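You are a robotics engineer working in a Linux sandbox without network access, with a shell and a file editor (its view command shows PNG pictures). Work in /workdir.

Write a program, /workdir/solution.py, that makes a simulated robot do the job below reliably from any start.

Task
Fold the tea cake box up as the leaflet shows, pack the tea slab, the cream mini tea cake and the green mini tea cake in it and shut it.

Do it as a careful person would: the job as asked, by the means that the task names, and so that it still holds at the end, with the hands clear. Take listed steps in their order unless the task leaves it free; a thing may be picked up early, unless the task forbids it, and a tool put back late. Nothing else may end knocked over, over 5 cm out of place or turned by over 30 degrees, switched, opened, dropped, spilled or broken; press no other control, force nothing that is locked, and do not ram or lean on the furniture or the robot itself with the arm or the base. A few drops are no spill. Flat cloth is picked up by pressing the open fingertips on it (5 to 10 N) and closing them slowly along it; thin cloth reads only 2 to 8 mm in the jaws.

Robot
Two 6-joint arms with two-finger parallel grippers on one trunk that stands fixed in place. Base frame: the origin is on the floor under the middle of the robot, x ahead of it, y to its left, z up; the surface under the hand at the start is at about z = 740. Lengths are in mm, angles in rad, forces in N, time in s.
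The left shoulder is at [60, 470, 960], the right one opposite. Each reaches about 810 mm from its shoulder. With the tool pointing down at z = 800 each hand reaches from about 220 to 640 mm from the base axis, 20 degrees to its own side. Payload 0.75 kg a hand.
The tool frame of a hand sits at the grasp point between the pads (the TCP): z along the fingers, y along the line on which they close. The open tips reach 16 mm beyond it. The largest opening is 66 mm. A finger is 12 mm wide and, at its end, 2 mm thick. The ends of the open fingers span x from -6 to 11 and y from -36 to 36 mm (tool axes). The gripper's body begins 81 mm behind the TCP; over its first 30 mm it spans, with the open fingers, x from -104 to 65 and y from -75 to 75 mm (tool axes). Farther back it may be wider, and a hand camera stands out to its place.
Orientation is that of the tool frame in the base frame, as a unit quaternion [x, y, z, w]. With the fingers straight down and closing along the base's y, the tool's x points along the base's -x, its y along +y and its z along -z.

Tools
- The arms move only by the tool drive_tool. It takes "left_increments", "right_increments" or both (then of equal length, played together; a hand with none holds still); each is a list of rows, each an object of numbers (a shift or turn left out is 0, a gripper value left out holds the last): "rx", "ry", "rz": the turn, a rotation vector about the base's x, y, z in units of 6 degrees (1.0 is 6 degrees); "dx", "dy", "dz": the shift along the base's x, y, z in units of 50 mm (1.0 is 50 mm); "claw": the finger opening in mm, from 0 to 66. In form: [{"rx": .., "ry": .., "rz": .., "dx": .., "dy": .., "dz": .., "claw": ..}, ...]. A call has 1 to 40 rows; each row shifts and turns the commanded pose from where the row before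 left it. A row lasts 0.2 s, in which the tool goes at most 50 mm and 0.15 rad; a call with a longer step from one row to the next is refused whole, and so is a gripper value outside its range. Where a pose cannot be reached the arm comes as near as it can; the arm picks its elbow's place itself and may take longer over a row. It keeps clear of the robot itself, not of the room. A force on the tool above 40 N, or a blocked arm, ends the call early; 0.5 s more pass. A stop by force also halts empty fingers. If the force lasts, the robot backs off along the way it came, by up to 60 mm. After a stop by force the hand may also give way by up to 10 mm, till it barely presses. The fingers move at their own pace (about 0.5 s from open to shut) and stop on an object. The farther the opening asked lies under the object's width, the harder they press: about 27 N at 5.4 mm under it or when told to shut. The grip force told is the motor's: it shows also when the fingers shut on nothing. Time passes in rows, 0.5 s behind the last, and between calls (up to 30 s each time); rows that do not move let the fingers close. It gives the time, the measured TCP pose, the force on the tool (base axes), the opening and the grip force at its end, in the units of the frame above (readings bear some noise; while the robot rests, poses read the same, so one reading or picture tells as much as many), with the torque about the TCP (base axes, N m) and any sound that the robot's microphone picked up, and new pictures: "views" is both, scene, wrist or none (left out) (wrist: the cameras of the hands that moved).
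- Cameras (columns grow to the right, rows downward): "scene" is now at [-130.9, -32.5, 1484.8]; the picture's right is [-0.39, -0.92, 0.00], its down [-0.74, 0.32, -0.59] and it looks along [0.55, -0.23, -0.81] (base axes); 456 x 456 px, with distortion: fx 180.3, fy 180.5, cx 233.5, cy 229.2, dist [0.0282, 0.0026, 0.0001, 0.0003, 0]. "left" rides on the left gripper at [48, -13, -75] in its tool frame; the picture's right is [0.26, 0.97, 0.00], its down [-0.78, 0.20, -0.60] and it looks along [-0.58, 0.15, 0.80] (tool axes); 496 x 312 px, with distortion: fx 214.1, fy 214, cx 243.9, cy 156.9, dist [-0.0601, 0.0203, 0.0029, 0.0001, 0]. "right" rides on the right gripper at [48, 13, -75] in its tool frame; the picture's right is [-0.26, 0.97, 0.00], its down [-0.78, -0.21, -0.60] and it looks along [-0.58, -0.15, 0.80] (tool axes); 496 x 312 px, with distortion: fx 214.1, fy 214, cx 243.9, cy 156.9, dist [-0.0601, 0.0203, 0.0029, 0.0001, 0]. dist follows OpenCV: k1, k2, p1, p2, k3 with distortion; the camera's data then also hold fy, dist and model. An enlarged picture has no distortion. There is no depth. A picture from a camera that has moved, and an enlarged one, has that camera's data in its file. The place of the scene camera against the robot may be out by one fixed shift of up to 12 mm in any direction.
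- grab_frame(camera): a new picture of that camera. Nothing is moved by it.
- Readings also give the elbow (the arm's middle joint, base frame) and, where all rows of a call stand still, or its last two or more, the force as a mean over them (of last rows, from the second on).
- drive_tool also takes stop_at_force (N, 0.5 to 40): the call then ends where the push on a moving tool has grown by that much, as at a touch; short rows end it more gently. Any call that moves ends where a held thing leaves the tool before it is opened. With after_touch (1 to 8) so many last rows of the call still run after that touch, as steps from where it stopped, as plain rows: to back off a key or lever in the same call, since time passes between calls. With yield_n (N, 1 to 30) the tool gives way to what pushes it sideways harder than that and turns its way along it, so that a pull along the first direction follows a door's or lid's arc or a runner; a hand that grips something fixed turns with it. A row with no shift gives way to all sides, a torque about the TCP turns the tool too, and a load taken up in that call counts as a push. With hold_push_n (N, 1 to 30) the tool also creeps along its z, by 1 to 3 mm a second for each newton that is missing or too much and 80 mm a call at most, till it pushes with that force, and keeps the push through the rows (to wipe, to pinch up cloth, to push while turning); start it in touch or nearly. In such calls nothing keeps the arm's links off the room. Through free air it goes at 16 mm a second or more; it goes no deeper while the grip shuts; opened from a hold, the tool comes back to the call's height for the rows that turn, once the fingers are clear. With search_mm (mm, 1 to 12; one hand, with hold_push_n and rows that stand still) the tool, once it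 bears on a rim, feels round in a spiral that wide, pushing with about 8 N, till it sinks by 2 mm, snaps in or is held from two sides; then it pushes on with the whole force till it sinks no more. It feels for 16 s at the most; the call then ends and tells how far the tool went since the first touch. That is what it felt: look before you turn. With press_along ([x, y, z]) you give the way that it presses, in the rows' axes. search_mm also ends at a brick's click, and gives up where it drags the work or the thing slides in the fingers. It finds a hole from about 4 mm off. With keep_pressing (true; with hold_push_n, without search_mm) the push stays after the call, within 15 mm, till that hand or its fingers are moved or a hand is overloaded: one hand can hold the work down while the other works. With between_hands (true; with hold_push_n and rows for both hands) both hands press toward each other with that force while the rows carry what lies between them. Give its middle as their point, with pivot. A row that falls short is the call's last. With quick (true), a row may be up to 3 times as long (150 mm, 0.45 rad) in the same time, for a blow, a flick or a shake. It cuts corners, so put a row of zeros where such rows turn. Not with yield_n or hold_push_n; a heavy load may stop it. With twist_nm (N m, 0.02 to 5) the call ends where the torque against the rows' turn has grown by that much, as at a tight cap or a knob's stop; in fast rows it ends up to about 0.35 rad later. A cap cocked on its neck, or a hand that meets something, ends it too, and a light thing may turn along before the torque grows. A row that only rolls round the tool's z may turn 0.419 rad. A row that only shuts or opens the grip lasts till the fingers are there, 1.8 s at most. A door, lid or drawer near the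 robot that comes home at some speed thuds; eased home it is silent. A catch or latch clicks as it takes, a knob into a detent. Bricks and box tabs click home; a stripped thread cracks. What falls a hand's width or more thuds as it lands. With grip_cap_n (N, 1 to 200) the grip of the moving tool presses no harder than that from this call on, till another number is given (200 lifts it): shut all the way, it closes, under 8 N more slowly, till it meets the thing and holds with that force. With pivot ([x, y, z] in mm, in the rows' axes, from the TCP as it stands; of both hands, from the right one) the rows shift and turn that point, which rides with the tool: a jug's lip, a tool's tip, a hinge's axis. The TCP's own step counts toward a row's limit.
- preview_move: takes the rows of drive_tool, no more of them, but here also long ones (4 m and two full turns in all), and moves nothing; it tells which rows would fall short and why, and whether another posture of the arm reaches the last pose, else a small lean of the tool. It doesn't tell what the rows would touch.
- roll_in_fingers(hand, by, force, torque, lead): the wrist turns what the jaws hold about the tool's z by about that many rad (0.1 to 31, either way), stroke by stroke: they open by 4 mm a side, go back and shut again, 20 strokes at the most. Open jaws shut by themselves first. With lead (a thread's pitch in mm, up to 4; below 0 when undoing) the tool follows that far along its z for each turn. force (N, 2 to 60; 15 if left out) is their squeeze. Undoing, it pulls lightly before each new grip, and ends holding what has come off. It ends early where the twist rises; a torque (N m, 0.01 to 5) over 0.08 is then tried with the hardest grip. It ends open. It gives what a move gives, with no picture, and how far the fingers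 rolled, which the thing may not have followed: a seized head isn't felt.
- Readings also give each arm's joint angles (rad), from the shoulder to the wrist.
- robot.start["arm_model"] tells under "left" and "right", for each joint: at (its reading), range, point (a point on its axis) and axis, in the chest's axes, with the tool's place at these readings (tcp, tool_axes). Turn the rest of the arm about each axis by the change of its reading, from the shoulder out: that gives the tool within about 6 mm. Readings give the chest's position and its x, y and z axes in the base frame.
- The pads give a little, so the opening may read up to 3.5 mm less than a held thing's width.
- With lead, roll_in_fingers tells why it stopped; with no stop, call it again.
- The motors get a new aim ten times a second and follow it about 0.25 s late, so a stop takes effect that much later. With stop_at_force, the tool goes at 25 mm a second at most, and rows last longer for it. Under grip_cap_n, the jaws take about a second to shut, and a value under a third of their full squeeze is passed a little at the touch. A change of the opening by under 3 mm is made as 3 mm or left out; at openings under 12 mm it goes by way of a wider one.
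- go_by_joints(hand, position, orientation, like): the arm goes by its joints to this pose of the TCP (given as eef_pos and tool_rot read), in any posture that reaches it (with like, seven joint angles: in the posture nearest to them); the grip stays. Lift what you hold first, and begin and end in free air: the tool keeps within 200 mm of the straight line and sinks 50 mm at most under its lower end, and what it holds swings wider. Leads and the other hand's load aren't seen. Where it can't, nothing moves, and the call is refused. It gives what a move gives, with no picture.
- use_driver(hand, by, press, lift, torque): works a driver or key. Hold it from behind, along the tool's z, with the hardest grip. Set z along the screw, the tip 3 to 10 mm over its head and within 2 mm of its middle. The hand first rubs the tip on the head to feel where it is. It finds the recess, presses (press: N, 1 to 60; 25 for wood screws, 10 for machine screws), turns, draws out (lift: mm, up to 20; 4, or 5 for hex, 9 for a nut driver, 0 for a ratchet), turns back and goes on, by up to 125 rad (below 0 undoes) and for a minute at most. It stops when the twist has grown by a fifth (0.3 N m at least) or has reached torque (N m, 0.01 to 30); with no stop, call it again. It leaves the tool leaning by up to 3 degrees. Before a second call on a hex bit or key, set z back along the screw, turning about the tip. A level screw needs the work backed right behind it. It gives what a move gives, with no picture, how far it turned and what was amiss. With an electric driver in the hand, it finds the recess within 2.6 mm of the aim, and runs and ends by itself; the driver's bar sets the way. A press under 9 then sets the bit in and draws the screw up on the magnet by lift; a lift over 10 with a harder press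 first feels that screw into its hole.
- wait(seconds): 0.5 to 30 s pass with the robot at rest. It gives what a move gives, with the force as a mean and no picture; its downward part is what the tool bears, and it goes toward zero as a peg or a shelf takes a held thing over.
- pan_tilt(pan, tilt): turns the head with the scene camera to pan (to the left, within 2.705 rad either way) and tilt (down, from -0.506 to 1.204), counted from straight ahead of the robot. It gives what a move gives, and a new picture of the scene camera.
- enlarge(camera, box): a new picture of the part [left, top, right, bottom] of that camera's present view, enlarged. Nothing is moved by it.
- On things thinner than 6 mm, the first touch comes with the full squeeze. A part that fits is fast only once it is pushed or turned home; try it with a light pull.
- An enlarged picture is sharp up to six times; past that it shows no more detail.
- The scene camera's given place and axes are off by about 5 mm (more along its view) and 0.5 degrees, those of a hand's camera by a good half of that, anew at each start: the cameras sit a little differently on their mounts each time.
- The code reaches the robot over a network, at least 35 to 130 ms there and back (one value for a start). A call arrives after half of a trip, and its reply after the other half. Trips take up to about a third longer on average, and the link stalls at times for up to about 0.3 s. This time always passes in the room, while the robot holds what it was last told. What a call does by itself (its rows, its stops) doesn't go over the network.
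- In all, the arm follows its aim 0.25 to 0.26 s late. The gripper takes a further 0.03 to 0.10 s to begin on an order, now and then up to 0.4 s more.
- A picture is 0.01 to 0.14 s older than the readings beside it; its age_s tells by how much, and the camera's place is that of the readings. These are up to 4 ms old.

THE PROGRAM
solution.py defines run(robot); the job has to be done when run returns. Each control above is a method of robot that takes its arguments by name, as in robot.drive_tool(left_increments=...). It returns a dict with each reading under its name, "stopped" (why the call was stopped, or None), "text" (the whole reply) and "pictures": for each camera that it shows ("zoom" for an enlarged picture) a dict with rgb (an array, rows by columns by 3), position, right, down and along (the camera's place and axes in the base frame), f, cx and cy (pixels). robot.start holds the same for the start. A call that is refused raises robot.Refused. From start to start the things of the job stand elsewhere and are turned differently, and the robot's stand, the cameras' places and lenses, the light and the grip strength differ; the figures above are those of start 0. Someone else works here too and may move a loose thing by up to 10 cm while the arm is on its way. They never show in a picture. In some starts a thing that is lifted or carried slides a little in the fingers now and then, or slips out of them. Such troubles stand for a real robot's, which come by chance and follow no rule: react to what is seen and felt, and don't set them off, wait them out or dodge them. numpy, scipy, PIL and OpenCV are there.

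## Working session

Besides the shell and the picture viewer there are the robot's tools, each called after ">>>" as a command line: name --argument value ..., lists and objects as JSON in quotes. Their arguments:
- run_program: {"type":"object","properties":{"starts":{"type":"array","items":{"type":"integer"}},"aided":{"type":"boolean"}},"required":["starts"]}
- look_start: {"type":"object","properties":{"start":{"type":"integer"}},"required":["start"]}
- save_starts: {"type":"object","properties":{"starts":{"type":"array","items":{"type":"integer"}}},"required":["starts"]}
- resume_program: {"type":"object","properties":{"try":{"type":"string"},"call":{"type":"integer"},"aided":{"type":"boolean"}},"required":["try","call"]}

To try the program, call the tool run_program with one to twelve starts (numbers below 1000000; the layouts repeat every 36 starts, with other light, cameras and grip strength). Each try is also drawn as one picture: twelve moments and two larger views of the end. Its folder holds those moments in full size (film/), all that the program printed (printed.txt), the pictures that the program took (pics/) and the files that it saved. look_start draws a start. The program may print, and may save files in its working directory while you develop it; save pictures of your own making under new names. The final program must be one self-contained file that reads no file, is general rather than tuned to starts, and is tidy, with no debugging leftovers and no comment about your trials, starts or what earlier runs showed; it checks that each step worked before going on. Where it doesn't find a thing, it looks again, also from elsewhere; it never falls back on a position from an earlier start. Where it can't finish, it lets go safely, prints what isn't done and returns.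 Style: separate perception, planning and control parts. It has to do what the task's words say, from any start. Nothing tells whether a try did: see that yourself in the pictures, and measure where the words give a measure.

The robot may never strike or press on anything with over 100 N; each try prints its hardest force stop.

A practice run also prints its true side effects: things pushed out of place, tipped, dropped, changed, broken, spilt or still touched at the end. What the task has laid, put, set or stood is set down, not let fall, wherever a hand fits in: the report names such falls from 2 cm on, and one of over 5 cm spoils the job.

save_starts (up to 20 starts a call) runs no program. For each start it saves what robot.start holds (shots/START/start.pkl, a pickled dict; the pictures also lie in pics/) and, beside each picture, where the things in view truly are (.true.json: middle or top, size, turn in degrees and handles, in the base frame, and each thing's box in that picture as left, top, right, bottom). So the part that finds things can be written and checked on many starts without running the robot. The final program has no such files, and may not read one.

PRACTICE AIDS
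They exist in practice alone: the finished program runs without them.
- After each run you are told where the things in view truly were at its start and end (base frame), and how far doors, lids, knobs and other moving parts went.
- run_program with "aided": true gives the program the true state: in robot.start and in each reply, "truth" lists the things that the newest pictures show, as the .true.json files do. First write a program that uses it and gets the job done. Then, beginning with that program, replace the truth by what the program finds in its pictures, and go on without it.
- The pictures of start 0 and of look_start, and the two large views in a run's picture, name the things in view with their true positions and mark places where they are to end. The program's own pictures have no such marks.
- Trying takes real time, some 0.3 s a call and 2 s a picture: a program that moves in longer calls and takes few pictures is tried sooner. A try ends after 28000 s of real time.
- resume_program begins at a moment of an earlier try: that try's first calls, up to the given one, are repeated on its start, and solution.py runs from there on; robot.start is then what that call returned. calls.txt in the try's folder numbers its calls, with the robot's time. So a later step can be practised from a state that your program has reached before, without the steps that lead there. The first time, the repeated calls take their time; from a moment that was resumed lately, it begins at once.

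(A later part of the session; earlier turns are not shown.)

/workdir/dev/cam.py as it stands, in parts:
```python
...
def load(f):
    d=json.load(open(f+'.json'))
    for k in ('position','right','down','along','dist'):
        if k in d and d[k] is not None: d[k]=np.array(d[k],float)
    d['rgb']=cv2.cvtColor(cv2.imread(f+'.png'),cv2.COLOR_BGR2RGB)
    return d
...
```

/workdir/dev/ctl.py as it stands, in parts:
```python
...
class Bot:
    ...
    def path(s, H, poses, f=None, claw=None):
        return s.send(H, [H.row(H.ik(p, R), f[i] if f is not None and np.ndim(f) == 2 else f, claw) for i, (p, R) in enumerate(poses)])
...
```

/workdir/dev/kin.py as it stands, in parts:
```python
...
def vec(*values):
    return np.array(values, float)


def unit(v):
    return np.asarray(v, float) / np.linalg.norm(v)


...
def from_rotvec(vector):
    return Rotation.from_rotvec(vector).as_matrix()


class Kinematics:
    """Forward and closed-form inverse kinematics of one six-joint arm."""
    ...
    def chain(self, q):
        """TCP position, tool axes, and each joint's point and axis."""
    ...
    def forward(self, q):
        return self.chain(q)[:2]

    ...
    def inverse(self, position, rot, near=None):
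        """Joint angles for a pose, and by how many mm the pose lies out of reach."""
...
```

```bash
cd /workdir && cat dev/dbg.py dev/ops.py dev/e9.py dev/e10.py dev/dry.py
```

```text
import cv2, json, pickle
np.set_printoptions(precision=1, suppress=True, linewidth=170)
def save(name, pic):
    cv2.imwrite(name + '.png', cv2.cvtColor(pic['rgb'], cv2.COLOR_RGB2BGR))
    json.dump({k: (v.tolist() if hasattr(v, 'tolist') else v) for k, v in pic.items() if k != 'rgb'}, open(name + '.json', 'w'))
SHORT = {'left side': 'FS', 'right side': 'NS', 'left front ear': 'Ffe', 'right front ear': 'Nfe', 'left back ear': 'Fbe', 'right back ear': 'Nbe', 'front wall': 'fw', 'wall top': 'top', 'inner wall': 'inn', 'back wall': 'bw', 'lid': 'lid', 'left lid wing': 'Fw', 'right lid wing': 'Nw', 'lid flap': 'flap'}
class Dbg:
    def __init__(s, d):
        s.d = d; s.robot = d.robot; s.n = 0; s.last = {}; s.ang = {}; s.pic = d.reading.get('pictures', {}).get('scene'); s.c = None; s.calls = 0
        s.take(d.reading)
    def take(s, r):
        for t in r.get('truth') or []:
            if t['name'] == 'tea cake box': s.c = vec(*t['centre'][:2], TABLE); s.yaw = (t['yaw'] % 360) - 180; s.tilt = t['tilt']; s.Rb = turnd(Z, s.yaw)
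            elif 'now' in t and t['name'][13:] in SHORT: s.ang[SHORT[t['name'][13:]]] = t['now']
    def state(s, all=False):
        s.take(s.d.reading)
        now = dict(s.ang, box=(*s.c[:2].astype(int).tolist(), s.yaw, s.tilt))
        o = ' '.join(f'{k}={v}' for k, v in now.items() if all or (v != s.last.get(k) if k == 'box' else abs(v - s.last.get(k, 0)) > .6))
            if k == 'box' or abs(v - s.last.get(k, 0)) > .6: s.last[k] = v
        snd, s.d.sounds = s.d.sounds, ''
        return o + (' SOUND ' + snd if snd else '')
    def rep(s, H, tag=''):
        s.d.go(); st = s.state()
        print(tag, H.name[0], s.Rb.T @ (H.where()[0] - s.c), 'e', s.Rb.T @ (H.where()[0] - H.aim()[0]), 'F', np.round(s.d.reading[H.name + '_force']).astype(int), st)
    def head(s, pan=0.15, tilt=0.95):
        r = s.robot.pan_tilt(pan=pan, tilt=tilt); s.pic = r['pictures']['scene']; s.take(r)
    def zoom(s, P, w=45):
        s.d.go()
        p = s.pic; d = np.array(P) - p['position']; z = d @ p['along']
        u, v = p['cx'] + p['f'] * (d @ p['right']) / z, p['cy'] + p['f'] * (d @ p['down']) / z
        r = s.robot.enlarge(camera='scene', box=[int(u - w), int(v - w), int(u + w), int(v + w)]); save(f'z{s.n:02d}', r['pictures']['zoom']); s.n += 1; s.take(r)
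    def wrist(s, H):
        s.d.go()
        r = s.robot.grab_frame(camera=H.name); save(f'z{s.n:02d}', r['pictures'][H.name]); s.n += 1; s.take(r)

def tcp(H, q):
    p, r = H.pose_at(q); return p - r @ H.tip, r
LOG = []
_step, _go = Hand.step, Driver.go
def step(self, q, force=None, claw=None):
    n = len(self.rows); _step(self, q, force, claw)
    self.claw = claw if claw is not None else getattr(self, 'claw', 66)
    self.trace = getattr(self, 'trace', []) + [(q, self.claw)] * (len(self.rows) - n)
def go(self, **o):
    T = [getattr(h, 'trace', []) or [(h.q, getattr(h, 'claw', 66))] for h in self.hands]
    if any(h.rows for h in self.hands):
        m = [1e3, 1e3, 1e3, 1e3]
        for i in range(max(map(len, T))):
            S = [t[min(i, len(t) - 1)] for t in T]
            B = [Body(h.kin.side, c) for h, (q, c) in zip(self.hands, S)]; P = [tcp(h, q) for h, (q, c) in zip(self.hands, S)]
            pts = [b.placed(p) for b, p in zip(B, P)]; A = np.vstack(pts)
            m[0] = min(m[0], B[0].gap(P[0], pts[1]), B[1].gap(P[1], pts[0]))
            m[1] = min(m[1], np.maximum(A[:, 0] - 185, A[:, 2] - 833).min())
            m[2] = min(m[2], *[np.degrees(abs(q[4])) for h, (q, c) in zip(self.hands, S) if h.rows])
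            m[3] = min(m[3], *[p[b.points[:, 2] < -69][:, 2].min() - TABLE for p, b in zip(pts, B)])
        w = [f'{n}={v:.0f}' for n, v, lim in zip(('hands', 'plate', 'J5', 'low'), m, (20, 12, 15, 25)) if v < lim]
        if w: print('   near:', *w)
    for h in self.hands: h.trace = []
    moved = [h for h in self.hands if h.rows]
    _go(self, **o)
    LOG.extend(dict(h=h.name, q=h.q, sent=h.sent, read=h.read_q, drag=h.drag, force=h.force, t=self.reading.get('time')) for h in moved)
    pickle.dump(LOG, open('log.pkl', 'wb'))
Hand.step, Driver.go = step, go
class Ops:
    def __init__(s, robot):
        s.d = Driver(robot); s.L, s.R = s.d.hands; s.g = Dbg(s.d); s.g.head()
    def W(s, *p): return s.g.c + s.g.Rb @ vec(*p)
    def park(s, H):
        H.shift(vec(0, 30 * H.kin.side, 70), pace=25, force=(0, 0, 0)); H.swing(vec(380, s.g.c[1] + 200 * H.kin.side, 900), attitude(-90 * H.kin.side, 10, 180))
    def hold(s, H, x, y, lean=28, F=18, high=70):
        H.tip = vec(-2.5, 0, 16)
        H.swing(s.W(x, y, high), s.g.Rb @ attitude(-90 * H.kin.side, lean, 180), claw=66); H.line(s.W(x, y, 15)); s.d.settle(H)
        H.line(s.W(x, y, 3), pace=6); H.shift(0 * Z, force=-F * Z, rows=3); s.g.rep(H, 'hold')
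    def lift(s, H):
        H.shift(0 * X, force=(0, 0, 0), rows=2); H.shift(25 * Z); s.park(H); s.g.rep(H, 'up')
    def drag(s, H, v):
        H.shift(0 * Z, force=-7 * Z, rows=2); H.shift(v, force=-7 * Z + 3 * unit(v), pace=5); H.shift(0 * Z, force=-7 * Z, rows=2); s.g.rep(H, 'drag')
    def crease(s, H, O, key, hinge, u, r, rot, tip, claw, T, F1, F2, depth=14, P=18):
        g, d = s.g, s.d
        H.tip = tip; rot = g.Rb @ rot; u = g.Rb @ u
        ray = lambda a: u * cosd(a) + Z * sind(a)
        def catch(F):
            h = s.W(*hinge, 0)
            H.line(h + u * (r + 8) + 14 * Z); d.settle(H)
            H.line(h + u * (r + 8) - 3 * Z, pace=3); g.rep(H, f'down F={F}')
            h[2] = H.where()[0][2]
            H.to(h + u * (r + 8), force=-2 * Z)
            H.line(h + u * (r - 2), force=-3 * u - 1 * Z, rows=4); g.rep(H, 'in')
            h = h + u * ((H.where()[0] - h) @ u - r)
            H.line(h + u * r, force=-F * u, rows=3); O.shift(0 * Z, force=-P * Z + .5 * F * u, rows=3); d.go()
            return h
        H.swing(s.W(*hinge, 0) + u * (r + 8) + 70 * Z, rot, claw=claw)
        for attempt in range(3):
            F = F1 + 3 * attempt
            h = catch(F)
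            for A in ([2, 5, 8, 11, 14, 17], [21, 25, 30]):
                for a in A: H.to(h + r * ray(a), force=-F * ray(a) + .6 * T * min(1, a / 15) * ray(a + 90))
                g.rep(H, f'arc{a}')
            O.shift(0 * Z, force=-P * Z, rows=2)
            H.line(h + (r + 10) * ray(a), force=(0, 0, 0), rows=2); H.line(h + (r + 8) * u + 25 * Z); g.rep(H, 'off')
            if g.ang[key] > 2.5: break
        h = catch(F2)
        for A in ([2, 5, 9, 14, 20], [26, 33, 40], [48, 56, 64], [74, 84, 94], [105, 116, 127], [138, 149, 160, 170]):
            for a in A:
                rr = r - np.interp(a, [30, 70], [0, depth]); Fr = np.interp(a, [25, 60], [F2, 0]); Ft = T * np.interp(a, [0, 15, 70], [0, .6, 1])
                f = -Fr * ray(a) + Ft * ray(a + 90)
                H.to(h + rr * ray(a) + 4 * Z * np.clip((a - 90) / 90, 0, 1), force=f); O.shift(0 * Z, force=-P * Z - .5 * (f @ u) * u)
            g.rep(H, f'push{a}')
        H.line(h - u * (r - depth) + 4 * Z, force=-(T + 8) * Z, rows=3); g.rep(H, 'flat'); g.zoom(s.W(*hinge, 20))
        for a in range(170, 59, -15): H.to(h + (r - depth) * ray(a) + 4 * Z, force=(0, 0, 0))
        H.shift(12 * u + 60 * Z); g.rep(H, 'done')
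def run(robot):
    o = Ops(robot); d, L, R, g, W = o.d, o.L, o.R, o.g, o.W
    o.park(L); o.park(R); d.go()
    o.hold(R, 0, -25, F=7); o.drag(R, -35 * X); R.shift(0 * Z, force=-18 * Z, rows=2)
    o.crease(L, R, 'FS', (96.5, 30), X, 50.5, turnd(Y, 10) @ attitude(-90, 24, 180), vec(-2.5, -31.5, 16), 66, 5, 11, 6)
    o.park(L); d.go()
    o.drag(R, 66 * X); o.lift(R)
    o.hold(L, 0, 25)
    o.crease(R, L, 'NS', (-96.5, -30), -X, 50.5, turnd(Y, -10) @ attitude(90, 24, 180), vec(-2.5, -31.5, 16), 66, 5, 11, 6)
    g.zoom(W(0, 0, 20))
def run(robot):
    d = Driver(robot); L, R = d.hands; out = []
    def raw(H, q, n):
        s0 = H.sent
        for t in np.arange(1, n + 1) / n:
            H.q = H.sent; H.drag[:] = 0; H.step(H.q) if False else None
            b = s0 + (q - s0) * t; H.q = b; H.bias = np.zeros(6); H.drag = np.zeros(6); H.step(b)
    S = vec(1, 1, -1, 1, 1, -1)
    poses = [((400, 250, 900), 0, 10, 180), ((280, 250, 820), 0, 24, 180), ((520, 190, 820), 0, 24, 180), ((400, 130, 820), 0, 30, 180), ((420, 420, 820), 0, 24, 90),
             ((420, 180, 820), 0, 45, 0), ((420, 350, 820), 60, 0, 0), ((520, 300, 850), 30, 10, 0)]
    for p, hd, lean, roll in poses:
        for H in (L, R):
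            s = H.kin.side; H.swing(vec(p[0], s * p[1], p[2]), attitude((-90 + hd) * s, lean, -roll * s))
        d.go(); Q = [L.q, R.q]
        for sg in (1, -1):
            for H, q in zip((L, R), Q): raw(H, q - sg * S * .035, 2); raw(H, q, 6)
            d.go()
            out += [dict(h=H.name, q=q, sent=H.sent, read=H.read_q, dirn=sg * S, F=d.reading[H.name + '_force'], T=d.reading[H.name + '_torque']) for H, q in zip((L, R), Q)]
    pickle.dump((out, {k: v for k, v in robot.start.items() if k != 'pictures'}), open('id.pkl', 'wb'))
# dry run with a perfect kinematic robot: checks reach, clearances, code errors
import sys, pickle, json, glob, os; sys.path.insert(0,'/workdir')
import solution as S, numpy as np
from scipy.spatial.transform import Rotation as Rot
os.makedirs('/tmp/dry',exist_ok=True); os.chdir('/tmp/dry')
class Fake:
    class Refused(Exception): pass
    def __init__(s,n,box=None):
        s.start=pickle.load(open(f'/workdir/shots/{n}/start.pkl','rb')); s.t=0
        d=json.load(open(f'/workdir/shots/{n}/pics/000_scene.true.json')); s.start['truth']=d if isinstance(d,list) else d.get('things',d)
        if box:
            for t in s.start['truth']:
                if t['name']=='tea cake box': t['centre'][:2]=box[:2]; t['yaw']=180+box[2]
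        s.r=dict(s.start,stopped=None); s.calls=0
        for h in ('left','right'): s.r[h+'_joint angles']=np.array(s.r[h+'_joint angles'],float)
    def drive_tool(s,**k):
        s.calls+=1; s.r=dict(s.r)
        for h,g in (('left',1),('right',-1)):
            rows=k.get(h+'_increments') or []
            p=np.array(s.r[h+'_eef_pos'],float); R=Rot.from_quat(s.r[h+'_tool_rot']); q=s.r[h+'_joint angles'][S.Hand.JOINTS]
            for w in rows:
                p=p+50*np.array([w.get(a,0) for a in ('dx','dy','dz')]); R=Rot.from_rotvec(np.radians(6)*np.array([w.get(a,0) for a in ('rx','ry','rz')]))*R
                q=S.Kinematics(g).inverse(p,R.as_matrix(),q)[0]
                if 'claw' in w: s.r[h+'_opening']=w['claw']
            s.r[h+'_eef_pos']=p; s.r[h+'_tool_rot']=R.as_quat(); s.r[h+'_joint angles']=np.insert(q,2,0)
            if rows: n=len(rows)
        s.t+=n*.2+.6; return s.r
    def pan_tilt(s,**k): return s.r
    def wait(s,**k): return s.r
    def grab_frame(s,**k): return s.r
    def enlarge(s,**k): return dict(s.r,pictures=dict(zoom=s.r['pictures']['scene']))
S.Hand.SLACK=S.Hand.SLACK*0; S.Hand.STIFFNESS=S.Hand.STIFFNESS*1e6
if hasattr(S,'Dbg') and '-v' not in sys.argv:
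    S.Dbg.rep=lambda s,H,tag='':(s.d.go(),print(tag,end='; '))
a=[v for v in sys.argv[1:] if v!='-v']
f=Fake(int(a[0]),[float(v) for v in a[1:]]); S.run(f); print('\ncalls',f.calls,'time',f.t)
```

```bash
cd /workdir && ls runs runs/018_start2 && cat dev/fit0.py dev/cam.py dev/m.py && python3 dev/m.py 2 1 start0/pics/000_scene.png shots/2/pics/000_scene.png
```

```text
runs:
002_start5
003_start5
004_start5
005_start5
006_start5
007_start5
008_start5
009_start5
010_start5
011_start5
012_start5
013_start5
014_start5
015_start5
016_start5
017_start5
018_start11
018_start2
018_start9

runs/018_start2:
calls.txt
film
film.png
id.pkl
log.pkl
pics
printed.txt
solution.py
import sys; sys.path.insert(0,'/workdir/dev')
from cam import *
from scipy.spatial.transform import Rotation as Rot
from scipy.optimize import least_squares
from scipy.ndimage import map_coordinates
half=[(0,172),(36,172),(37.5,175),(69.5,175),(71,172),(91.3,172),(94.3,123.5),(94.3,117.5),(97.7,117.5),None,(100.5,117.5),(100.5,124),(135.5,124),(145.3,104.5),(145.3,64),(147,64),(147,-64),(145.3,-64),(145.3,-101),(135.5,-120.5),(100.5,-120.5),None,(92.7,-123.5),(100.3,-125.5),(109.5,-131.5),(117,-140.5),(126,-153.5),(134.5,-169),(134.5,-216.5),(92.7,-233),(92.7,-240),(87.5,-240),(75.5,-281),(0,-281)]
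segs=[]
for s in (1,-1):
    for a,b in zip(half[:-1],half[1:]):
        if a and b: segs.append(((s*a[0],a[1]),(s*b[0],b[1]),s))
    q=[(35,58.2),(72,58.2),(72,63),(35,63),(35,58.2)]
    for a,b in zip(q[:-1],q[1:]): segs.append(((s*a[0],a[1]),(s*b[0],b[1]),s))
    q=[(97.7,117.5),(97.7,66),(100.5,66),(100.5,117.5)]
    for a,b in zip(q[:-1],q[1:]): segs.append(((s*a[0],a[1]),(s*b[0],b[1]),s))
    q=[(100.5,-117),(100.5,-66),(97.2,-66),(97.2,-117)]
    for a,b in zip(q[:-1],q[1:]): segs.append(((s*a[0],a[1]),(s*b[0],b[1]),s))
P=[];N=[]
for a,b,s in segs:
    a=np.array(a);b=np.array(b);L=np.linalg.norm(b-a)
    if L<4: continue
    t=(b-a)/L;n=np.array([-t[1],t[0]])*s
    for f in (np.arange(int(L/3)+1)+.5)/(int(L/3)+1): P.append([*(a+(b-a)*f),2.8]);N.append([*n,0])
P=np.array(P);N=np.array(N)
def moved(p,x,c):
    R=Rot.from_rotvec(x[3:]); q=dict(p)
    q['position']=R.apply(p['position']-c)+c+x[:3]
    for k in ('right','down','along'): q[k]=R.apply(p[k])
    return q
def fit(p,c,box,x0=None):
    Rb=Rot.from_euler('z',box[2],degrees=True)
    W=Rb.apply(P)+[box[0],box[1],740]; Nw=Rb.apply(N)
    im=p['rgb'].astype(np.float32)
    f=cv2.GaussianBlur(im[...,0]-im[...,2],(0,0),0.7); dark=cv2.dilate((cv2.morphologyEx((im.sum(2)<240).astype(np.uint8),cv2.MORPH_OPEN,np.ones((9,9)))),np.ones((7,7)))
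    best=None
    rng=np.random.default_rng(0)
    for tr in range(25):
        x=np.r_[rng.normal(0,4,3),rng.normal(0,.03,3)]*(tr>0)
        for w in (25,18,12,8,5,3,3):
            q=moved(p,x,c); uv=proj(q,W); n=proj(q,W+Nw*.5)-uv
            T=proj(q,W+np.cross(Nw,[0,0,1])*.5)-uv; T/=np.linalg.norm(T,axis=1)[:,None]; n=n-(n*T).sum(1)[:,None]*T; n/=np.linalg.norm(n,axis=1)[:,None]
            ok=(uv[:,0]>3)&(uv[:,0]<492)&(uv[:,1]>3)&(uv[:,1]<308)&((W-q['position'])@q['along']>30)
            s=np.arange(-w,w+.1,.5); S=uv[:,None]+s[None,:,None]*n[:,None]
            g=map_coordinates(f,[S[...,1],S[...,0]],order=1,mode='nearest'); dk=map_coordinates(dark,[S[...,1],S[...,0]],order=0,mode='nearest')
            d=g[:,:-2]-g[:,2:]; d[dk[:,1:-1]>0]=0
            j=d.argmax(1); ok&=d.max(1)>9
            tg=uv+s[1:-1][j][:,None]*n
            if ok.sum()<20: break
            r=least_squares(lambda y:np.r_[((proj(moved(p,y,c),W[ok])-tg[ok])*n[ok]).sum(1),y[:3]/10,y[3:]/.1],x,loss='cauchy',f_scale=max(w/6,.5),x_scale=[1,1,1,.01,.01,.01]); x=r.x
        else:
            sc=(abs(r.fun[:-6])<.7).sum()
            if best is None or sc>best[0]: best=(sc,x,ok.sum())
    return best,W
if __name__=='__main__':
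    import pickle
    log=pickle.load(open('log.pkl','rb'))
    for k in [0,1,2,3,5,6,7,8,10,11,12,13,15,16,17,18]:
        h='left' if k<10 else 'right'
        p=load(f'w{k:02d}'); R=Rot.from_quat(log[k][h+'_tool_rot']); c=np.array(log[k][h+'_eef_pos'])+R.apply([0,0,16])
        (sc,x,n),W=fit(p,c,(393.7,103.8,-3.0))
        print(k,h,sc,n,'dp',np.round(x[:3],1),'dr',np.round(np.degrees(x[3:]),1),'tool',np.round(np.degrees(R.inv().apply(x[3:])),1),log[k][h+'_joint angles'])
        im=cv2.cvtColor(p['rgb'],cv2.COLOR_RGB2BGR)
        for q,col in ((p,(0,0,255)),(moved(p,x,c),(255,0,0))):
            for u in proj(q,W): 
                if abs(u).max()<1000: cv2.circle(im,tuple(np.round(u).astype(int)),1,col,-1)
        cv2.imwrite(f'/tmp/f{k:02d}.png',im)
import numpy as np, cv2, json
def load(f):
    d=json.load(open(f+'.json'))
    for k in ('position','right','down','along','dist'):
        if k in d and d[k] is not None: d[k]=np.array(d[k],float)
    d['rgb']=cv2.cvtColor(cv2.imread(f+'.png'),cv2.COLOR_BGR2RGB)
    return d
def proj(p,P):
    d=np.asarray(P,float)-p['position']
    z=d@p['along']; x=d@p['right']/z; y=d@p['down']/z
    if p.get('dist') is not None:
        k1,k2,p1,p2,k3=p['dist']; r2=x*x+y*y; s=1+k1*r2+k2*r2*r2+k3*r2**3
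        x,y=x*s+2*p1*x*y+p2*(r2+2*x*x), y*s+p1*(r2+2*y*y)+2*p2*x*y
    return np.stack([p['cx']+p['f']*x,p['cy']+p.get('fy',p['f'])*y],-1)
def ortho(p,c,yaw,ur,vr,z,s):
    u=np.arange(ur[0],ur[1],1/s); v=np.arange(vr[0],vr[1],1/s)
    V,U=np.meshgrid(v,u)
    a=np.radians(yaw)
    P=np.stack([c[0]+U*np.cos(a)-V*np.sin(a),c[1]+U*np.sin(a)+V*np.cos(a),np.full_like(U,z)],-1)
    m=proj(p,P).astype(np.float32)
    return cv2.remap(p['rgb'],m[...,0],m[...,1],cv2.INTER_CUBIC)
#!/usr/bin/env python3
import sys, cv2, numpy as np
# m.py cols scale files...
cols=int(sys.argv[1]); sc=float(sys.argv[2]); fs=sys.argv[3:]
ims=[]
for f in fs:
    im=cv2.imread(f)
    if im is None: continue
    if sc!=1: im=cv2.resize(im,None,fx=sc,fy=sc,interpolation=cv2.INTER_CUBIC if sc>1 else cv2.INTER_AREA)
    cv2.putText(im,'/'.join(f.split('/')[-1:])[:-4],(3,12),0,0.45,(0,255,255),1,cv2.LINE_AA)
    ims.append(im)
h=max(i.shape[0] for i in ims); w=max(i.shape[1] for i in ims)
rows=(len(ims)+cols-1)//cols
out=np.zeros((rows*h,cols*w,3),np.uint8)
for k,i in enumerate(ims): out[k//cols*h:k//cols*h+i.shape[0],k%cols*w:k%cols*w+i.shape[1]]=i
cv2.imwrite('/tmp/a.png',out); print(out.shape)
(456, 912, 3)
```

View /workdir/start0/pics/000_scene.png

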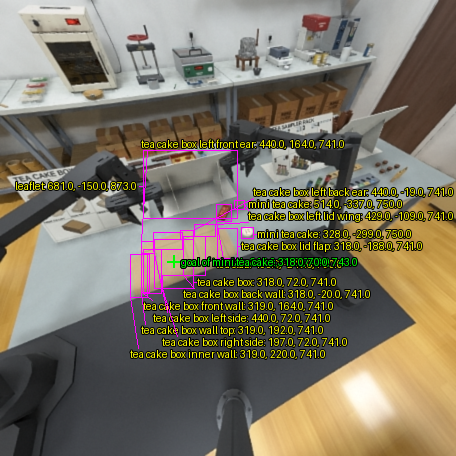

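```bash
cd /workdir && cat > /tmp/id.py <<'E'
import pickle, numpy as np, sys
sys.path.insert(0,'dev'); from kin import *
np.set_printoptions(precision=1,suppress=True,linewidth=170)
for st in (2,9,11):
    out,start=pickle.load(open(f'runs/018_start{st}/id.pkl','rb'))
    for h in ('left','right'):
        o=[r for r in out if r['h']==h]
        print(st,h)
        for a,b in zip(o[::2],o[1::2]):
            ea,eb=(a['sent']-a['read'])*1e3,(b['sent']-b['read'])*1e3
            print('  q',np.round(np.degrees(a['q'])).astype(int),'band',(ea-eb)/2*a['dirn'],'mid',(ea+eb)/2)
E
python3 /tmp/id.py
```

```text
2 left
  q [ 28  11 105  10  60 113] band [5.  9.4 8.1 1.8 3.5 6.3] mid [ -7.8   2.6  -1.4  25.2 -14.4 -25.8]
  q [ 31   3 140  43  31  85] band [ 8.6  6.8  6.6  0.2  0.7 -1.4] mid [-18.8  26.   -3.6  73.   -1.7 -91.6]
  q [22 38 80 27 55 98] band [ 4.  13.3  7.4  1.5  1.9  6.2] mid [ -6.9  -1.6 -12.2  29.    0.6 -24.3]
  q [ 34  26 105  42  39  93] band [ 4.1 15.5 13.   1.1  7.7  3.3] mid [-11.3   4.1  -7.6  49.1   4.1 -52.5]
  q [ -6  18 116  31  53 -26] band [ 7.9 10.2  6.3  2.3  0.3  5.8] mid [  5.6   4.5 -13.  -16.7  -8.3  12.1]
  q [  21   27  112   68   46 -121] band [ 8.9 12.3  8.8  1.1  0.8  0. ] mid [  8.9 -10.1   6.9  24.1 -37.9 -21.3]
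  q [ 19  18 111   0  51 -11] band [ 4.7 11.7  9.8  6.7  3.9  8.7] mid [ 10.7   3.1  -5.9 -25.4 -12.3  26. ]
  q [ 18  28  88   8  57 -47] band [ 5.6 13.   8.2  3.9  2.5  7.7] mid [  9.6 -13.3   4.2 -26.4 -26.9  23.2]
2 right
  q [ 28  11 105  10  60 113] band [ 3.7 10.9  7.2  4.   1.6  4. ] mid [-13.1   1.3   3.5  27.1 -14.7 -30.1]
  q [ 31   3 140  43  31  85] band [ 5.8  7.9  9.2 -4.   0.8  0.5] mid [-16.9  23.6   2.3  76.6  -6.1 -97.2]
  q [22 38 80 27 55 98] band [ 3.4 14.6 11.7  1.3  7.8  6.4] mid [ -8.9  -0.7  -5.   32.2  -2.4 -34.5]
  q [ 34  26 105  42  39  93] band [ 4.9 11.5  7.7  0.7  4.3  3.4] mid [-10.9   2.7  -1.   52.2   1.3 -59.1]
  q [ -6  18 116  31  53 -26] band [ 4.3 12.3  9.4  1.2  1.8  5. ] mid [  6.2   5.   -9.3 -17.9 -12.1   6.7]
  q [  21   27  112   68   46 -121] band [ 3.5 12.5  8.3  2.7  2.7  3.2] mid [  6.2 -13.5  13.5  25.1 -37.1 -27.4]
  q [ 19  18 111   0  51 -11] band [ 3.4 12.3  9.6  4.2  4.2  7.4] mid [  6.8   0.9   1.4 -27.9 -18.4  24.7]
  q [ 18  28  88   8  57 -47] band [ 2.1 17.5 15.1  4.6  9.4  6.3] mid [  6.2 -16.6  14.4 -25.4 -33.3  18.3]
9 left
  q [ 28  11 105  10  60 113] band [ 6.6 12.1 12.4 -0.   5.5  3.7] mid [-11.6   4.8  -3.9  28.2 -11.6 -29.4]
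  q [ 31   3 140  43  31  85] band [ 3.9  9.8 10.7  4.3  3.1  4.7] mid [-10.8  22.4  -6.5  55.2  -2.  -70.2]
  q [22 38 80 27 55 98] band [ 3.8 11.9  6.8  3.8  1.5  6.9] mid [ -6.5   0.5 -18.   22.6   8.6 -21.7]
  q [ 34  26 105  42  39  93] band [ 3.6 13.7 11.   7.2  6.1 11.9] mid [-11.    5.5 -11.6  46.6   9.  -52.8]
  q [ -6  18 116  31  53 -26] band [ 4.8 10.3  9.7  4.4  2.   6.2] mid [ 10.8   3.3 -12.6 -21.1 -14.8  18.3]
  q [  21   27  112   68   46 -121] band [ 4.8 12.8  9.8  4.5  2.5  8.4] mid [  7.6 -10.8   8.5  28.7 -36.3 -28.5]
  q [ 19  18 111   0  51 -11] band [ 5.4 11.7  9.8  4.   1.   6.4] mid [ 10.4   3.8  -4.6 -28.1 -19.3  27.4]
  q [ 18  28  88   8  57 -47] band [ 4.7 13.9 10.1  3.4  1.3  5.2] mid [  9.6 -15.3   6.7 -26.  -31.4  21.3]
9 right
  q [ 28  11 105  10  60 113] band [ 5.6 11.8  7.8  3.2  3.4  6.5] mid [  1.8 -19.   23.2  13.5 -48.6  -7.8]
  q [ 31   3 140  43  31  85] band [ 2.2  9.3  4.8 12.8  3.  13.9] mid [  5.9   5.   13.8  62.3 -43.8 -59.1]
  q [22 38 80 27 55 98] band [ 4.5 14.   5.9  4.4 -1.5  7.5] mid [  1.9 -24.7  21.8  23.3 -42.  -20.7]
  q [ 34  26 105  42  39  93] band [ 5.5 13.2  6.2  1.9  2.3  4.9] mid [  2.  -14.2  16.2  47.7 -37.9 -43.9]
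  q [ -6  18 116  31  53 -26] band [ 7.4 13.6  8.3  2.4  2.1  5.1] mid [ -4.1   5.5  -8.2  17.3   2.3 -19. ]
  q [  21   27  112   68   46 -121] band [ 5.  13.6  6.3  6.3  3.8  9.6] mid [  4.8  -4.7 -14.  -12.6  -0.7  10.3]
  q [ 19  18 111   0  51 -11] band [ 5.1 13.4 11.6  2.1  7.1  3.5] mid [ -2.8   2.  -10.2  13.4  -1.5 -12. ]
  q [ 18  28  88   8  57 -47] band [ 4.1 16.2 12.   3.8  7.2  6.5] mid [  3.   -6.5 -13.8  -3.3   6.1   5.8]
11 left
  q [ 28  11 105  10  60 113] band [ 5.  11.3  9.7  1.9  3.3  7.8] mid [-14.    3.9   4.7  32.6 -18.9 -34.8]
  q [ 31   3 140  43  31  85] band [2.8 9.6 8.7 2.5 2.6 4. ] mid [-18.1  31.1   0.7  80.8 -10.8 -97.3]
  q [22 38 80 27 55 98] band [ 4.  16.  12.7  3.9  6.3  8.3] mid [ -9.6   3.1 -13.3  32.7   5.3 -33.8]
  q [ 34  26 105  42  39  93] band [ 4.7 12.1  8.8  4.3  2.2  8.2] mid [-13.    8.7  -7.7  50.5   6.7 -57. ]
  q [ -6  18 116  31  53 -26] band [ 6.3 11.4  8.9  1.2  1.8  5. ] mid [  6.9   8.9  -9.9 -18.1 -16.9  10. ]
  q [  21   27  112   68   46 -121] band [ 4.9 12.7 10.8  0.5  2.8  2.2] mid [  5.9  -7.2  12.3  30.3 -39.1 -31.7]
  q [ 19  18 111   0  51 -11] band [ 3.4 11.8  9.8  4.1  3.9  9.5] mid [  8.9   5.6   0.9 -27.8 -23.5  26.9]
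  q [ 18  28  88   8  57 -47] band [ 4.6 11.1  6.4  6.  -0.1  6.7] mid [  9.1 -13.5  12.  -26.3 -35.5  20.1]
11 right
  q [ 28  11 105  10  60 113] band [ 4.2 11.7  8.3  2.6  2.7  5.6] mid [-10.7  -4.6   5.2  28.3 -17.8 -28.2]
  q [ 31   3 140  43  31  85] band [ 7.5  8.4  8.4 -0.3  3.4  2.4] mid [-14.2  16.8  -0.1  67.5  -5.6 -84.3]
  q [22 38 80 27 55 98] band [ 5.4 15.   9.7  1.3  2.9  2.2] mid [ -9.3  -4.7  -9.8  30.9   2.8 -32.2]
  q [ 34  26 105  42  39  93] band [ 6.  11.6  6.7  0.2  2.1  1.2] mid [-10.2  -2.3  -1.   49.1  -0.1 -55.3]
  q [ -6  18 116  31  53 -26] band [ 5.1 12.6  8.4  2.5  4.1  6. ] mid [  4.4   1.7 -12.2 -15.1  -1.7  11.5]
  q [  21   27  112   68   46 -121] band [ 6.4 11.2  7.1  1.8  1.2  3.2] mid [  7.  -13.5   5.9  14.7 -28.9 -11.9]
  q [ 19  18 111   0  51 -11] band [ 4.3 11.1  8.7  1.6  3.6  6.2] mid [  7.8   0.3  -6.2 -22.8  -7.3  25.7]
  q [ 18  28  88   8  57 -47] band [ 3.7 12.7  5.1  4.9 -2.3  5.4] mid [  7.7 -13.1  -0.1 -26.6 -16.   20. ]
```

```bash
cd /workdir && cat > /tmp/id2.py <<'E'
import pickle, numpy as np, sys
sys.path.insert(0,'dev'); from kin import *
from scipy.optimize import least_squares
np.set_printoptions(precision=1,suppress=True,linewidth=170)
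K=vec(69,230,225,70,40,10)
D=[]
for st in (2,9,11):
    out,start=pickle.load(open(f'runs/018_start{st}/id.pkl','rb'))
    for h in ('left','right'):
        D.append((st,h,[r for r in out if r['h']==h],start))
def grav(kin,q,m):
    tcp,rot,pts,ax=kin.chain(q)
    # hand mass m0 at wrist + moment m[1:4] in tool axes (kg m), forearm moment m4, upper moment m5
    g=-9.81*Z; t=np.zeros(6)
    w=pts[3]
    t+=np.cross(ax,(w-pts)/1000)@g*m[0]
    t+=np.cross(ax,rot@m[1:4])@g
    t[:3]+=np.cross(ax[:3],unit(w-pts[2]))@g*m[4]
    t[:2]+=np.cross(ax[:2],unit(pts[2]-pts[1]))@g*m[5]
    return t
def res(x,show=False):
    m=x[:6]; band=x[6:12]; R=[]
    for i,(st,h,o,start) in enumerate(D):
        kin=Kinematics(1 if h=='left' else -1); d=x[12+6*i:18+6*i]; rr=[]
        for r in o:
            p,rot=kin.forward(r['sent']); q=kin.inverse(p+d[:3],rot@from_rotvec(d[3:]/1000),r['sent'])[0]
            rr.append((q-band/1000*r['dirn']+grav(kin,q,m)/K-r['read'])*1000)
        R+=rr
        if show:
            q0=np.array(start[h+'_joint angles'])[[0,1,3,4,5,6]]
            p,rot=kin.forward(q0); q=kin.inverse(p+d[:3],rot@from_rotvec(d[3:]/1000),q0)[0]
            print(st,h,'offset',d,'rms',np.sqrt(np.mean(np.square(rr),0)),'start cmd-meas',(q-q0)*1e3,'sag',grav(kin,q0,m)/K*1e3)
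    return np.ravel(R)
r=least_squares(res,np.zeros(12+36)); print('m',r.x[:6]*100,'band',r.x[6:12]); res(r.x,True)
E
python3 /tmp/id2.py
```

```text
m [17638.8     0.      0.1     3.8 -5270.  -5345.7] band [ 4.9 12.2  8.9  2.9  3.   5.6]
2 left offset [  0.2  -0.3   8.7  18.1 -15.    1.6] rms [3.  3.  2.4 2.8 3.2 4.5] start cmd-meas [  0.2 -13.4 -10.6  -0.2   0.4  -1.5] sag [ 0.  17.5  9.3  0.  -0.5 -0. ]
2 right offset [  1.2   1.4   9.4 -19.1 -14.7  -0.1] rms [1.9 3.4 3.1 3.1 3.5 3.1] start cmd-meas [ -0.3 -14.5 -10.    0.2   0.5  -0.4] sag [ 0.  19.3  9.3 -0.1 -0.1  0. ]
9 left offset [  0.2   0.    8.1  20.5 -11.7  -0.1] rms [2.  1.9 2.2 3.6 2.9 4.3] start cmd-meas [ -0.4 -14.7  -5.9   0.   -3.   -0.3] sag [ 0.  18.6  9.3  0.  -0.4 -0. ]
9 right offset [  1.6  -1.1   6.7  13.1 -13.4  -1.2] rms [1.9 2.4 2.9 4.4 3.1 4.1] start cmd-meas [  0.9  -9.2 -11.5  -0.2   1.9  -0.3] sag [ 0.  13.9  9.2 -0.1 -0.5  0. ]
11 left offset [  0.4  -1.1  10.6  20.9 -14.1   1. ] rms [1.4 2.1 2.5 2.8 3.4 3.6] start cmd-meas [  0.3 -14.8 -11.3   0.8   0.9  -0.6] sag [ 0.  22.5  9.4  0.  -0.4 -0. ]
11 right offset [  0.6   0.6   7.1 -14.7 -16.4  -0.5] rms [1.8 2.4 2.5 2.2 3.2 2.7] start cmd-meas [ -0.2 -13.9  -5.7   0.6  -2.4  -0.7] sag [ 0.  15.6  9.4 -0.1 -0.1  0. ]
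```

```bash
cd /workdir && python3 -c "
import json
d=json.load(open('shots/5/pics/000_scene.true.json'))
d=d if isinstance(d,list) else d.get('things',d)
for t in d: print(json.dumps(t)[:420])
"; tail -5 runs/017_start5/printed.txt; tail -3 runs/017_start5/calls.txt
```

```text
{"name": "tea cake box", "centre": [394.0, 104.0, 741.0], "size": [193.0, 133.0, 3.0], "yaw": 177.0, "tilt": 0, "foot_top_z": [740.0, 743.0], "box": [172, 188, 204, 227]}
{"name": "tea slab", "centre": [381.0, -268.0, 750.0], "size": [100.0, 46.0, 20.0], "yaw": 155.0, "tilt": 0, "foot_top_z": [740.0, 760.0], "box": [264, 186, 278, 208]}
{"name": "tea cake box inside", "top": [393.0, 102.0, 743.0], "size": [166.0, 96.0], "yaw": 177.0}
{"name": "mini tea cake", "centre": [490.0, -294.0, 750.0], "size": [56.0, 56.0, 21.0], "yaw": -36.0, "tilt": 0, "foot_top_z": [740.0, 761.0], "box": [265, 172, 277, 183]}
{"name": "mini tea cake", "centre": [350.0, -437.0, 750.0], "size": [56.0, 56.0, 21.0], "yaw": 154.0, "tilt": 0, "foot_top_z": [740.0, 761.0], "box": [303, 191, 317, 203]}
{"name": "tea cake box back wall", "centre": [389.0, 12.0, 741.0], "moves": "turns", "axis": [-1.0, 0.05, 0.0], "pivot": [390.0, 37.0, 741.0], "now": -0.0, "shut_open": [90.0, 0.0], "box": [202, 187, 216, 224]}
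{"name": "tea cake box right back ear", "centre": [268.0, 19.0, 741.0], "handles": [[271.0, -3.0, 741.0]], "moves": "turns", "axis": [-1.0, 0.05, 0.0], "pivot": [268.0, 47.0, 741.0], "now": 0.0, "shut_open": [90.0, 0.0], "box": [203, 223, 218, 234]}
{"name": "tea cake box right side", "centre": [272.0, 110.0, 741.0], "moves": "turns", "axis": [0.05, 1.0, 0.0], "pivot": [297.0, 109.0, 741.0], "now": 0.0, "shut_open": [90.0, 0.0], "box": [172, 224, 204, 238]}
{"name": "tea cake box lid", "centre": [385.0, -74.0, 741.0], "moves": "turns", "axis": [-1.0, 0.05, 0.0], "pivot": [388.0, -13.0, 741.0], "now": -0.0, "shut_open": [90.0, 0.0], "box": [214, 185, 245, 222]}
{"name": "tea cake box right lid wing", "centre": [274.0, -71.0, 741.0], "handles": [[258.0, -83.0, 741.0]], "moves": "turns", "axis": [0.05, 1.0, 0.0], "pivot": [293.0, -70.0, 741.0], "now": 0.0, "shut_open": [90.0, 0.0], "box": [218, 219, 243, 229]}
{"name": "tea cake box front wall", "centre": [398.0, 196.0, 741.0], "moves": "turns", "axis": [1.0, -0.05, 0.0], "pivot": [397.0, 170.0, 741.0], "now": -0.0, "shut_open": [90.0, 0.0], "box": [159, 190, 173, 228]}
{"name": "tea cake box right front ear", "centre": [277.0, 202.0, 741.0], "handles": [[282.0, 225.0, 741.0]], "moves": "turns", "axis": [1.0, -0.05, 0.0], "pivot": [275.0, 173.0, 741.0], "now": -0.0, "shut_open": [90.0, 0.0], "box": [158, 228, 173, 238]}
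{"name": "tea cake box left back ear", "centre": [510.0, 7.0, 741.0], "handles": [[499.0, -14.0, 741.0]], "moves": "turns", "axis": [-1.0, 0.05, 0.0], "pivot": [512.0, 35.0, 741.0], "now": 0.0, "shut_open": [90.0, 0.0], "box": [201, 179, 214, 188]}
{"name": "tea cake box left side", "centre": [515.0, 98.0, 741.0], "moves": "turns", "axis": [-0.05, -1.0, 0.0], "pivot": [490.0, 99.0, 741.0], "now": 0.0, "shut_open": [90.0, 0.0], "box": [174, 180, 202, 190]}
{"name": "tea cake box wall top", "centre": [400.0, 224.0, 741.0], "moves": "turns", "axis": [1.0, -0.05, 0.0], "pivot": [399.0, 220.0, 741.0], "now": -0.0, "shut_open": [90.0, 0.0], "box": [158, 192, 162, 228]}
{"name": "tea cake box left lid wing", "centre": [495.0, -83.0, 741.0], "handles": [[510.0, -95.0, 741.0]], "moves": "turns", "axis": [-0.05, -1.0, 0.0], "pivot": [477.0, -79.0, 741.0], "now": 0.0, "shut_open": [90.0, 0.0], "box": [214, 179, 238, 187]}
push94 r [-71.6 -38.8  39.4] e [21.7 -9.4  2.5] F [-5 -6  1] 
push127 r [-60.1 -42.9  25.4] e [ 13.9 -10.8  -5.7] F [-5 -8  2] 
push170 r [-56.6 -40.4   3.4] e [ 3.6 -6.3 -6.8] F [-5 -7  5] 
flat r [-56.3 -40.1   2.5] e [ 3.3 -5.9 -1.8] F [ -6 -12  20] 
done r [-123.7  -20.5   93.1] e [-0.8  4.8 -4.3] F [ 0 -1 -2] 
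71 113.6 s enlarge
72 117.1 s drive_tool
73 117.2 s enlarge
```

```bash
cd /workdir && python3 -c "
import json
d=json.load(open('shots/5/pics/000_scene.true.json'))
d=d if isinstance(d,list) else d.get('things',d)
for t in d[16:]: print(json.dumps(t)[:320])
"; ls runs/017_start5; cat dev/e8.py | head -5 >/dev/null; python3 dev/m.py 3 0.6 runs/017_start5/z0*.png
```

```text
calls.txt
film
film.png
log.pkl
pics
printed.txt
solution.py
z00.json
z00.png
z01.json
z01.png
z02.json
z02.png
(274, 822, 3)
```

View /tmp/a.png

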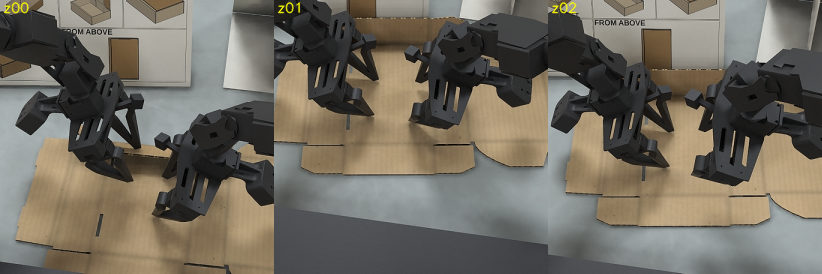

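```bash
cd /workdir && cat > /tmp/id3.py <<'E'
exec(open('/tmp/id2.py').read().split('def grav')[0])
def sag(kin,q,m):
    e=kin.OFFSET*np.cos(q[1])+kin.UPPER*np.sin(q[1]); f=kin.FORE*np.sin(q[1]+q[2])
    return np.array([0,m[0]*e/300+m[1]*f/300+m[2],m[3]*f/300+m[4],0,m[5],0])/1000
def res(x,show=False):
    m=x[:6]; band=x[6:12]; R=[]; P=[]
    for i,(st,h,o,start) in enumerate(D):
        kin=Kinematics(1 if h=='left' else -1); d=x[12+6*i:18+6*i]; rr=[]
        for r in o:
            p,rot=kin.forward(r['sent']); q=kin.inverse(p+d[:3],rot@from_rotvec(d[3:]/1000),r['sent'])[0]
            qq=q-band/1000*r['dirn']+sag(kin,q,m)
            rr.append((qq-r['read'])*1000); P.append(kin.forward(qq)[0]-kin.forward(r['read'])[0])
        R+=rr
        if show:
            q0=np.array(start[h+'_joint angles'])[[0,1,3,4,5,6]]
            p,rot=kin.forward(q0); q=kin.inverse(p+d[:3],rot@from_rotvec(d[3:]/1000),q0)[0]
            print(st,h,'rms',np.sqrt(np.mean(np.square(rr),0)),'start cmd-meas+sag',(q-q0+sag(kin,q0,m))*1e3)
    if show: print('pos rms',np.sqrt(np.mean(np.square(P),0)),np.abs(P).max(0))
    return np.r_[np.ravel(R),m[[2,4,5]]*10]
r=least_squares(res,np.zeros(12+36)); print('m',r.x[:6],'band',r.x[6:12]); res(r.x,True)
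E
python3 /tmp/id3.py
```

```text
m [21.4  7.9  0.1 11.8  0.  -0.4] band [ 4.9 12.2  8.9  2.9  3.   5.6]
2 left rms [3.  3.  2.4 3.1 3.2 4.4] start cmd-meas+sag [-0.   4.7 -1.1 -0.3  1.  -2.5]
2 right rms [1.9 3.5 3.2 3.3 3.5 3.1] start cmd-meas+sag [-0.4  5.1 -0.5 -0.   1.1 -1.2]
9 left rms [2.  2.  2.2 3.8 2.9 4.4] start cmd-meas+sag [-0.7  4.4  3.5 -0.  -2.3 -1.5]
9 right rms [1.8 2.4 2.9 4.5 3.2 4.2] start cmd-meas+sag [ 1.9  3.9 -0.3 -0.2  1.6 -0.1]
11 left rms [1.4 2.1 2.6 3.3 3.5 3.7] start cmd-meas+sag [ 0.1  8.7 -2.5  0.7  2.  -1.6]
11 right rms [1.7 2.5 2.6 2.8 3.5 2.8] start cmd-meas+sag [-0.2  1.9  4.2  0.3 -2.1 -1.5]
pos rms [0.6 0.7 0.9] [1.3 2.  2.7]
```

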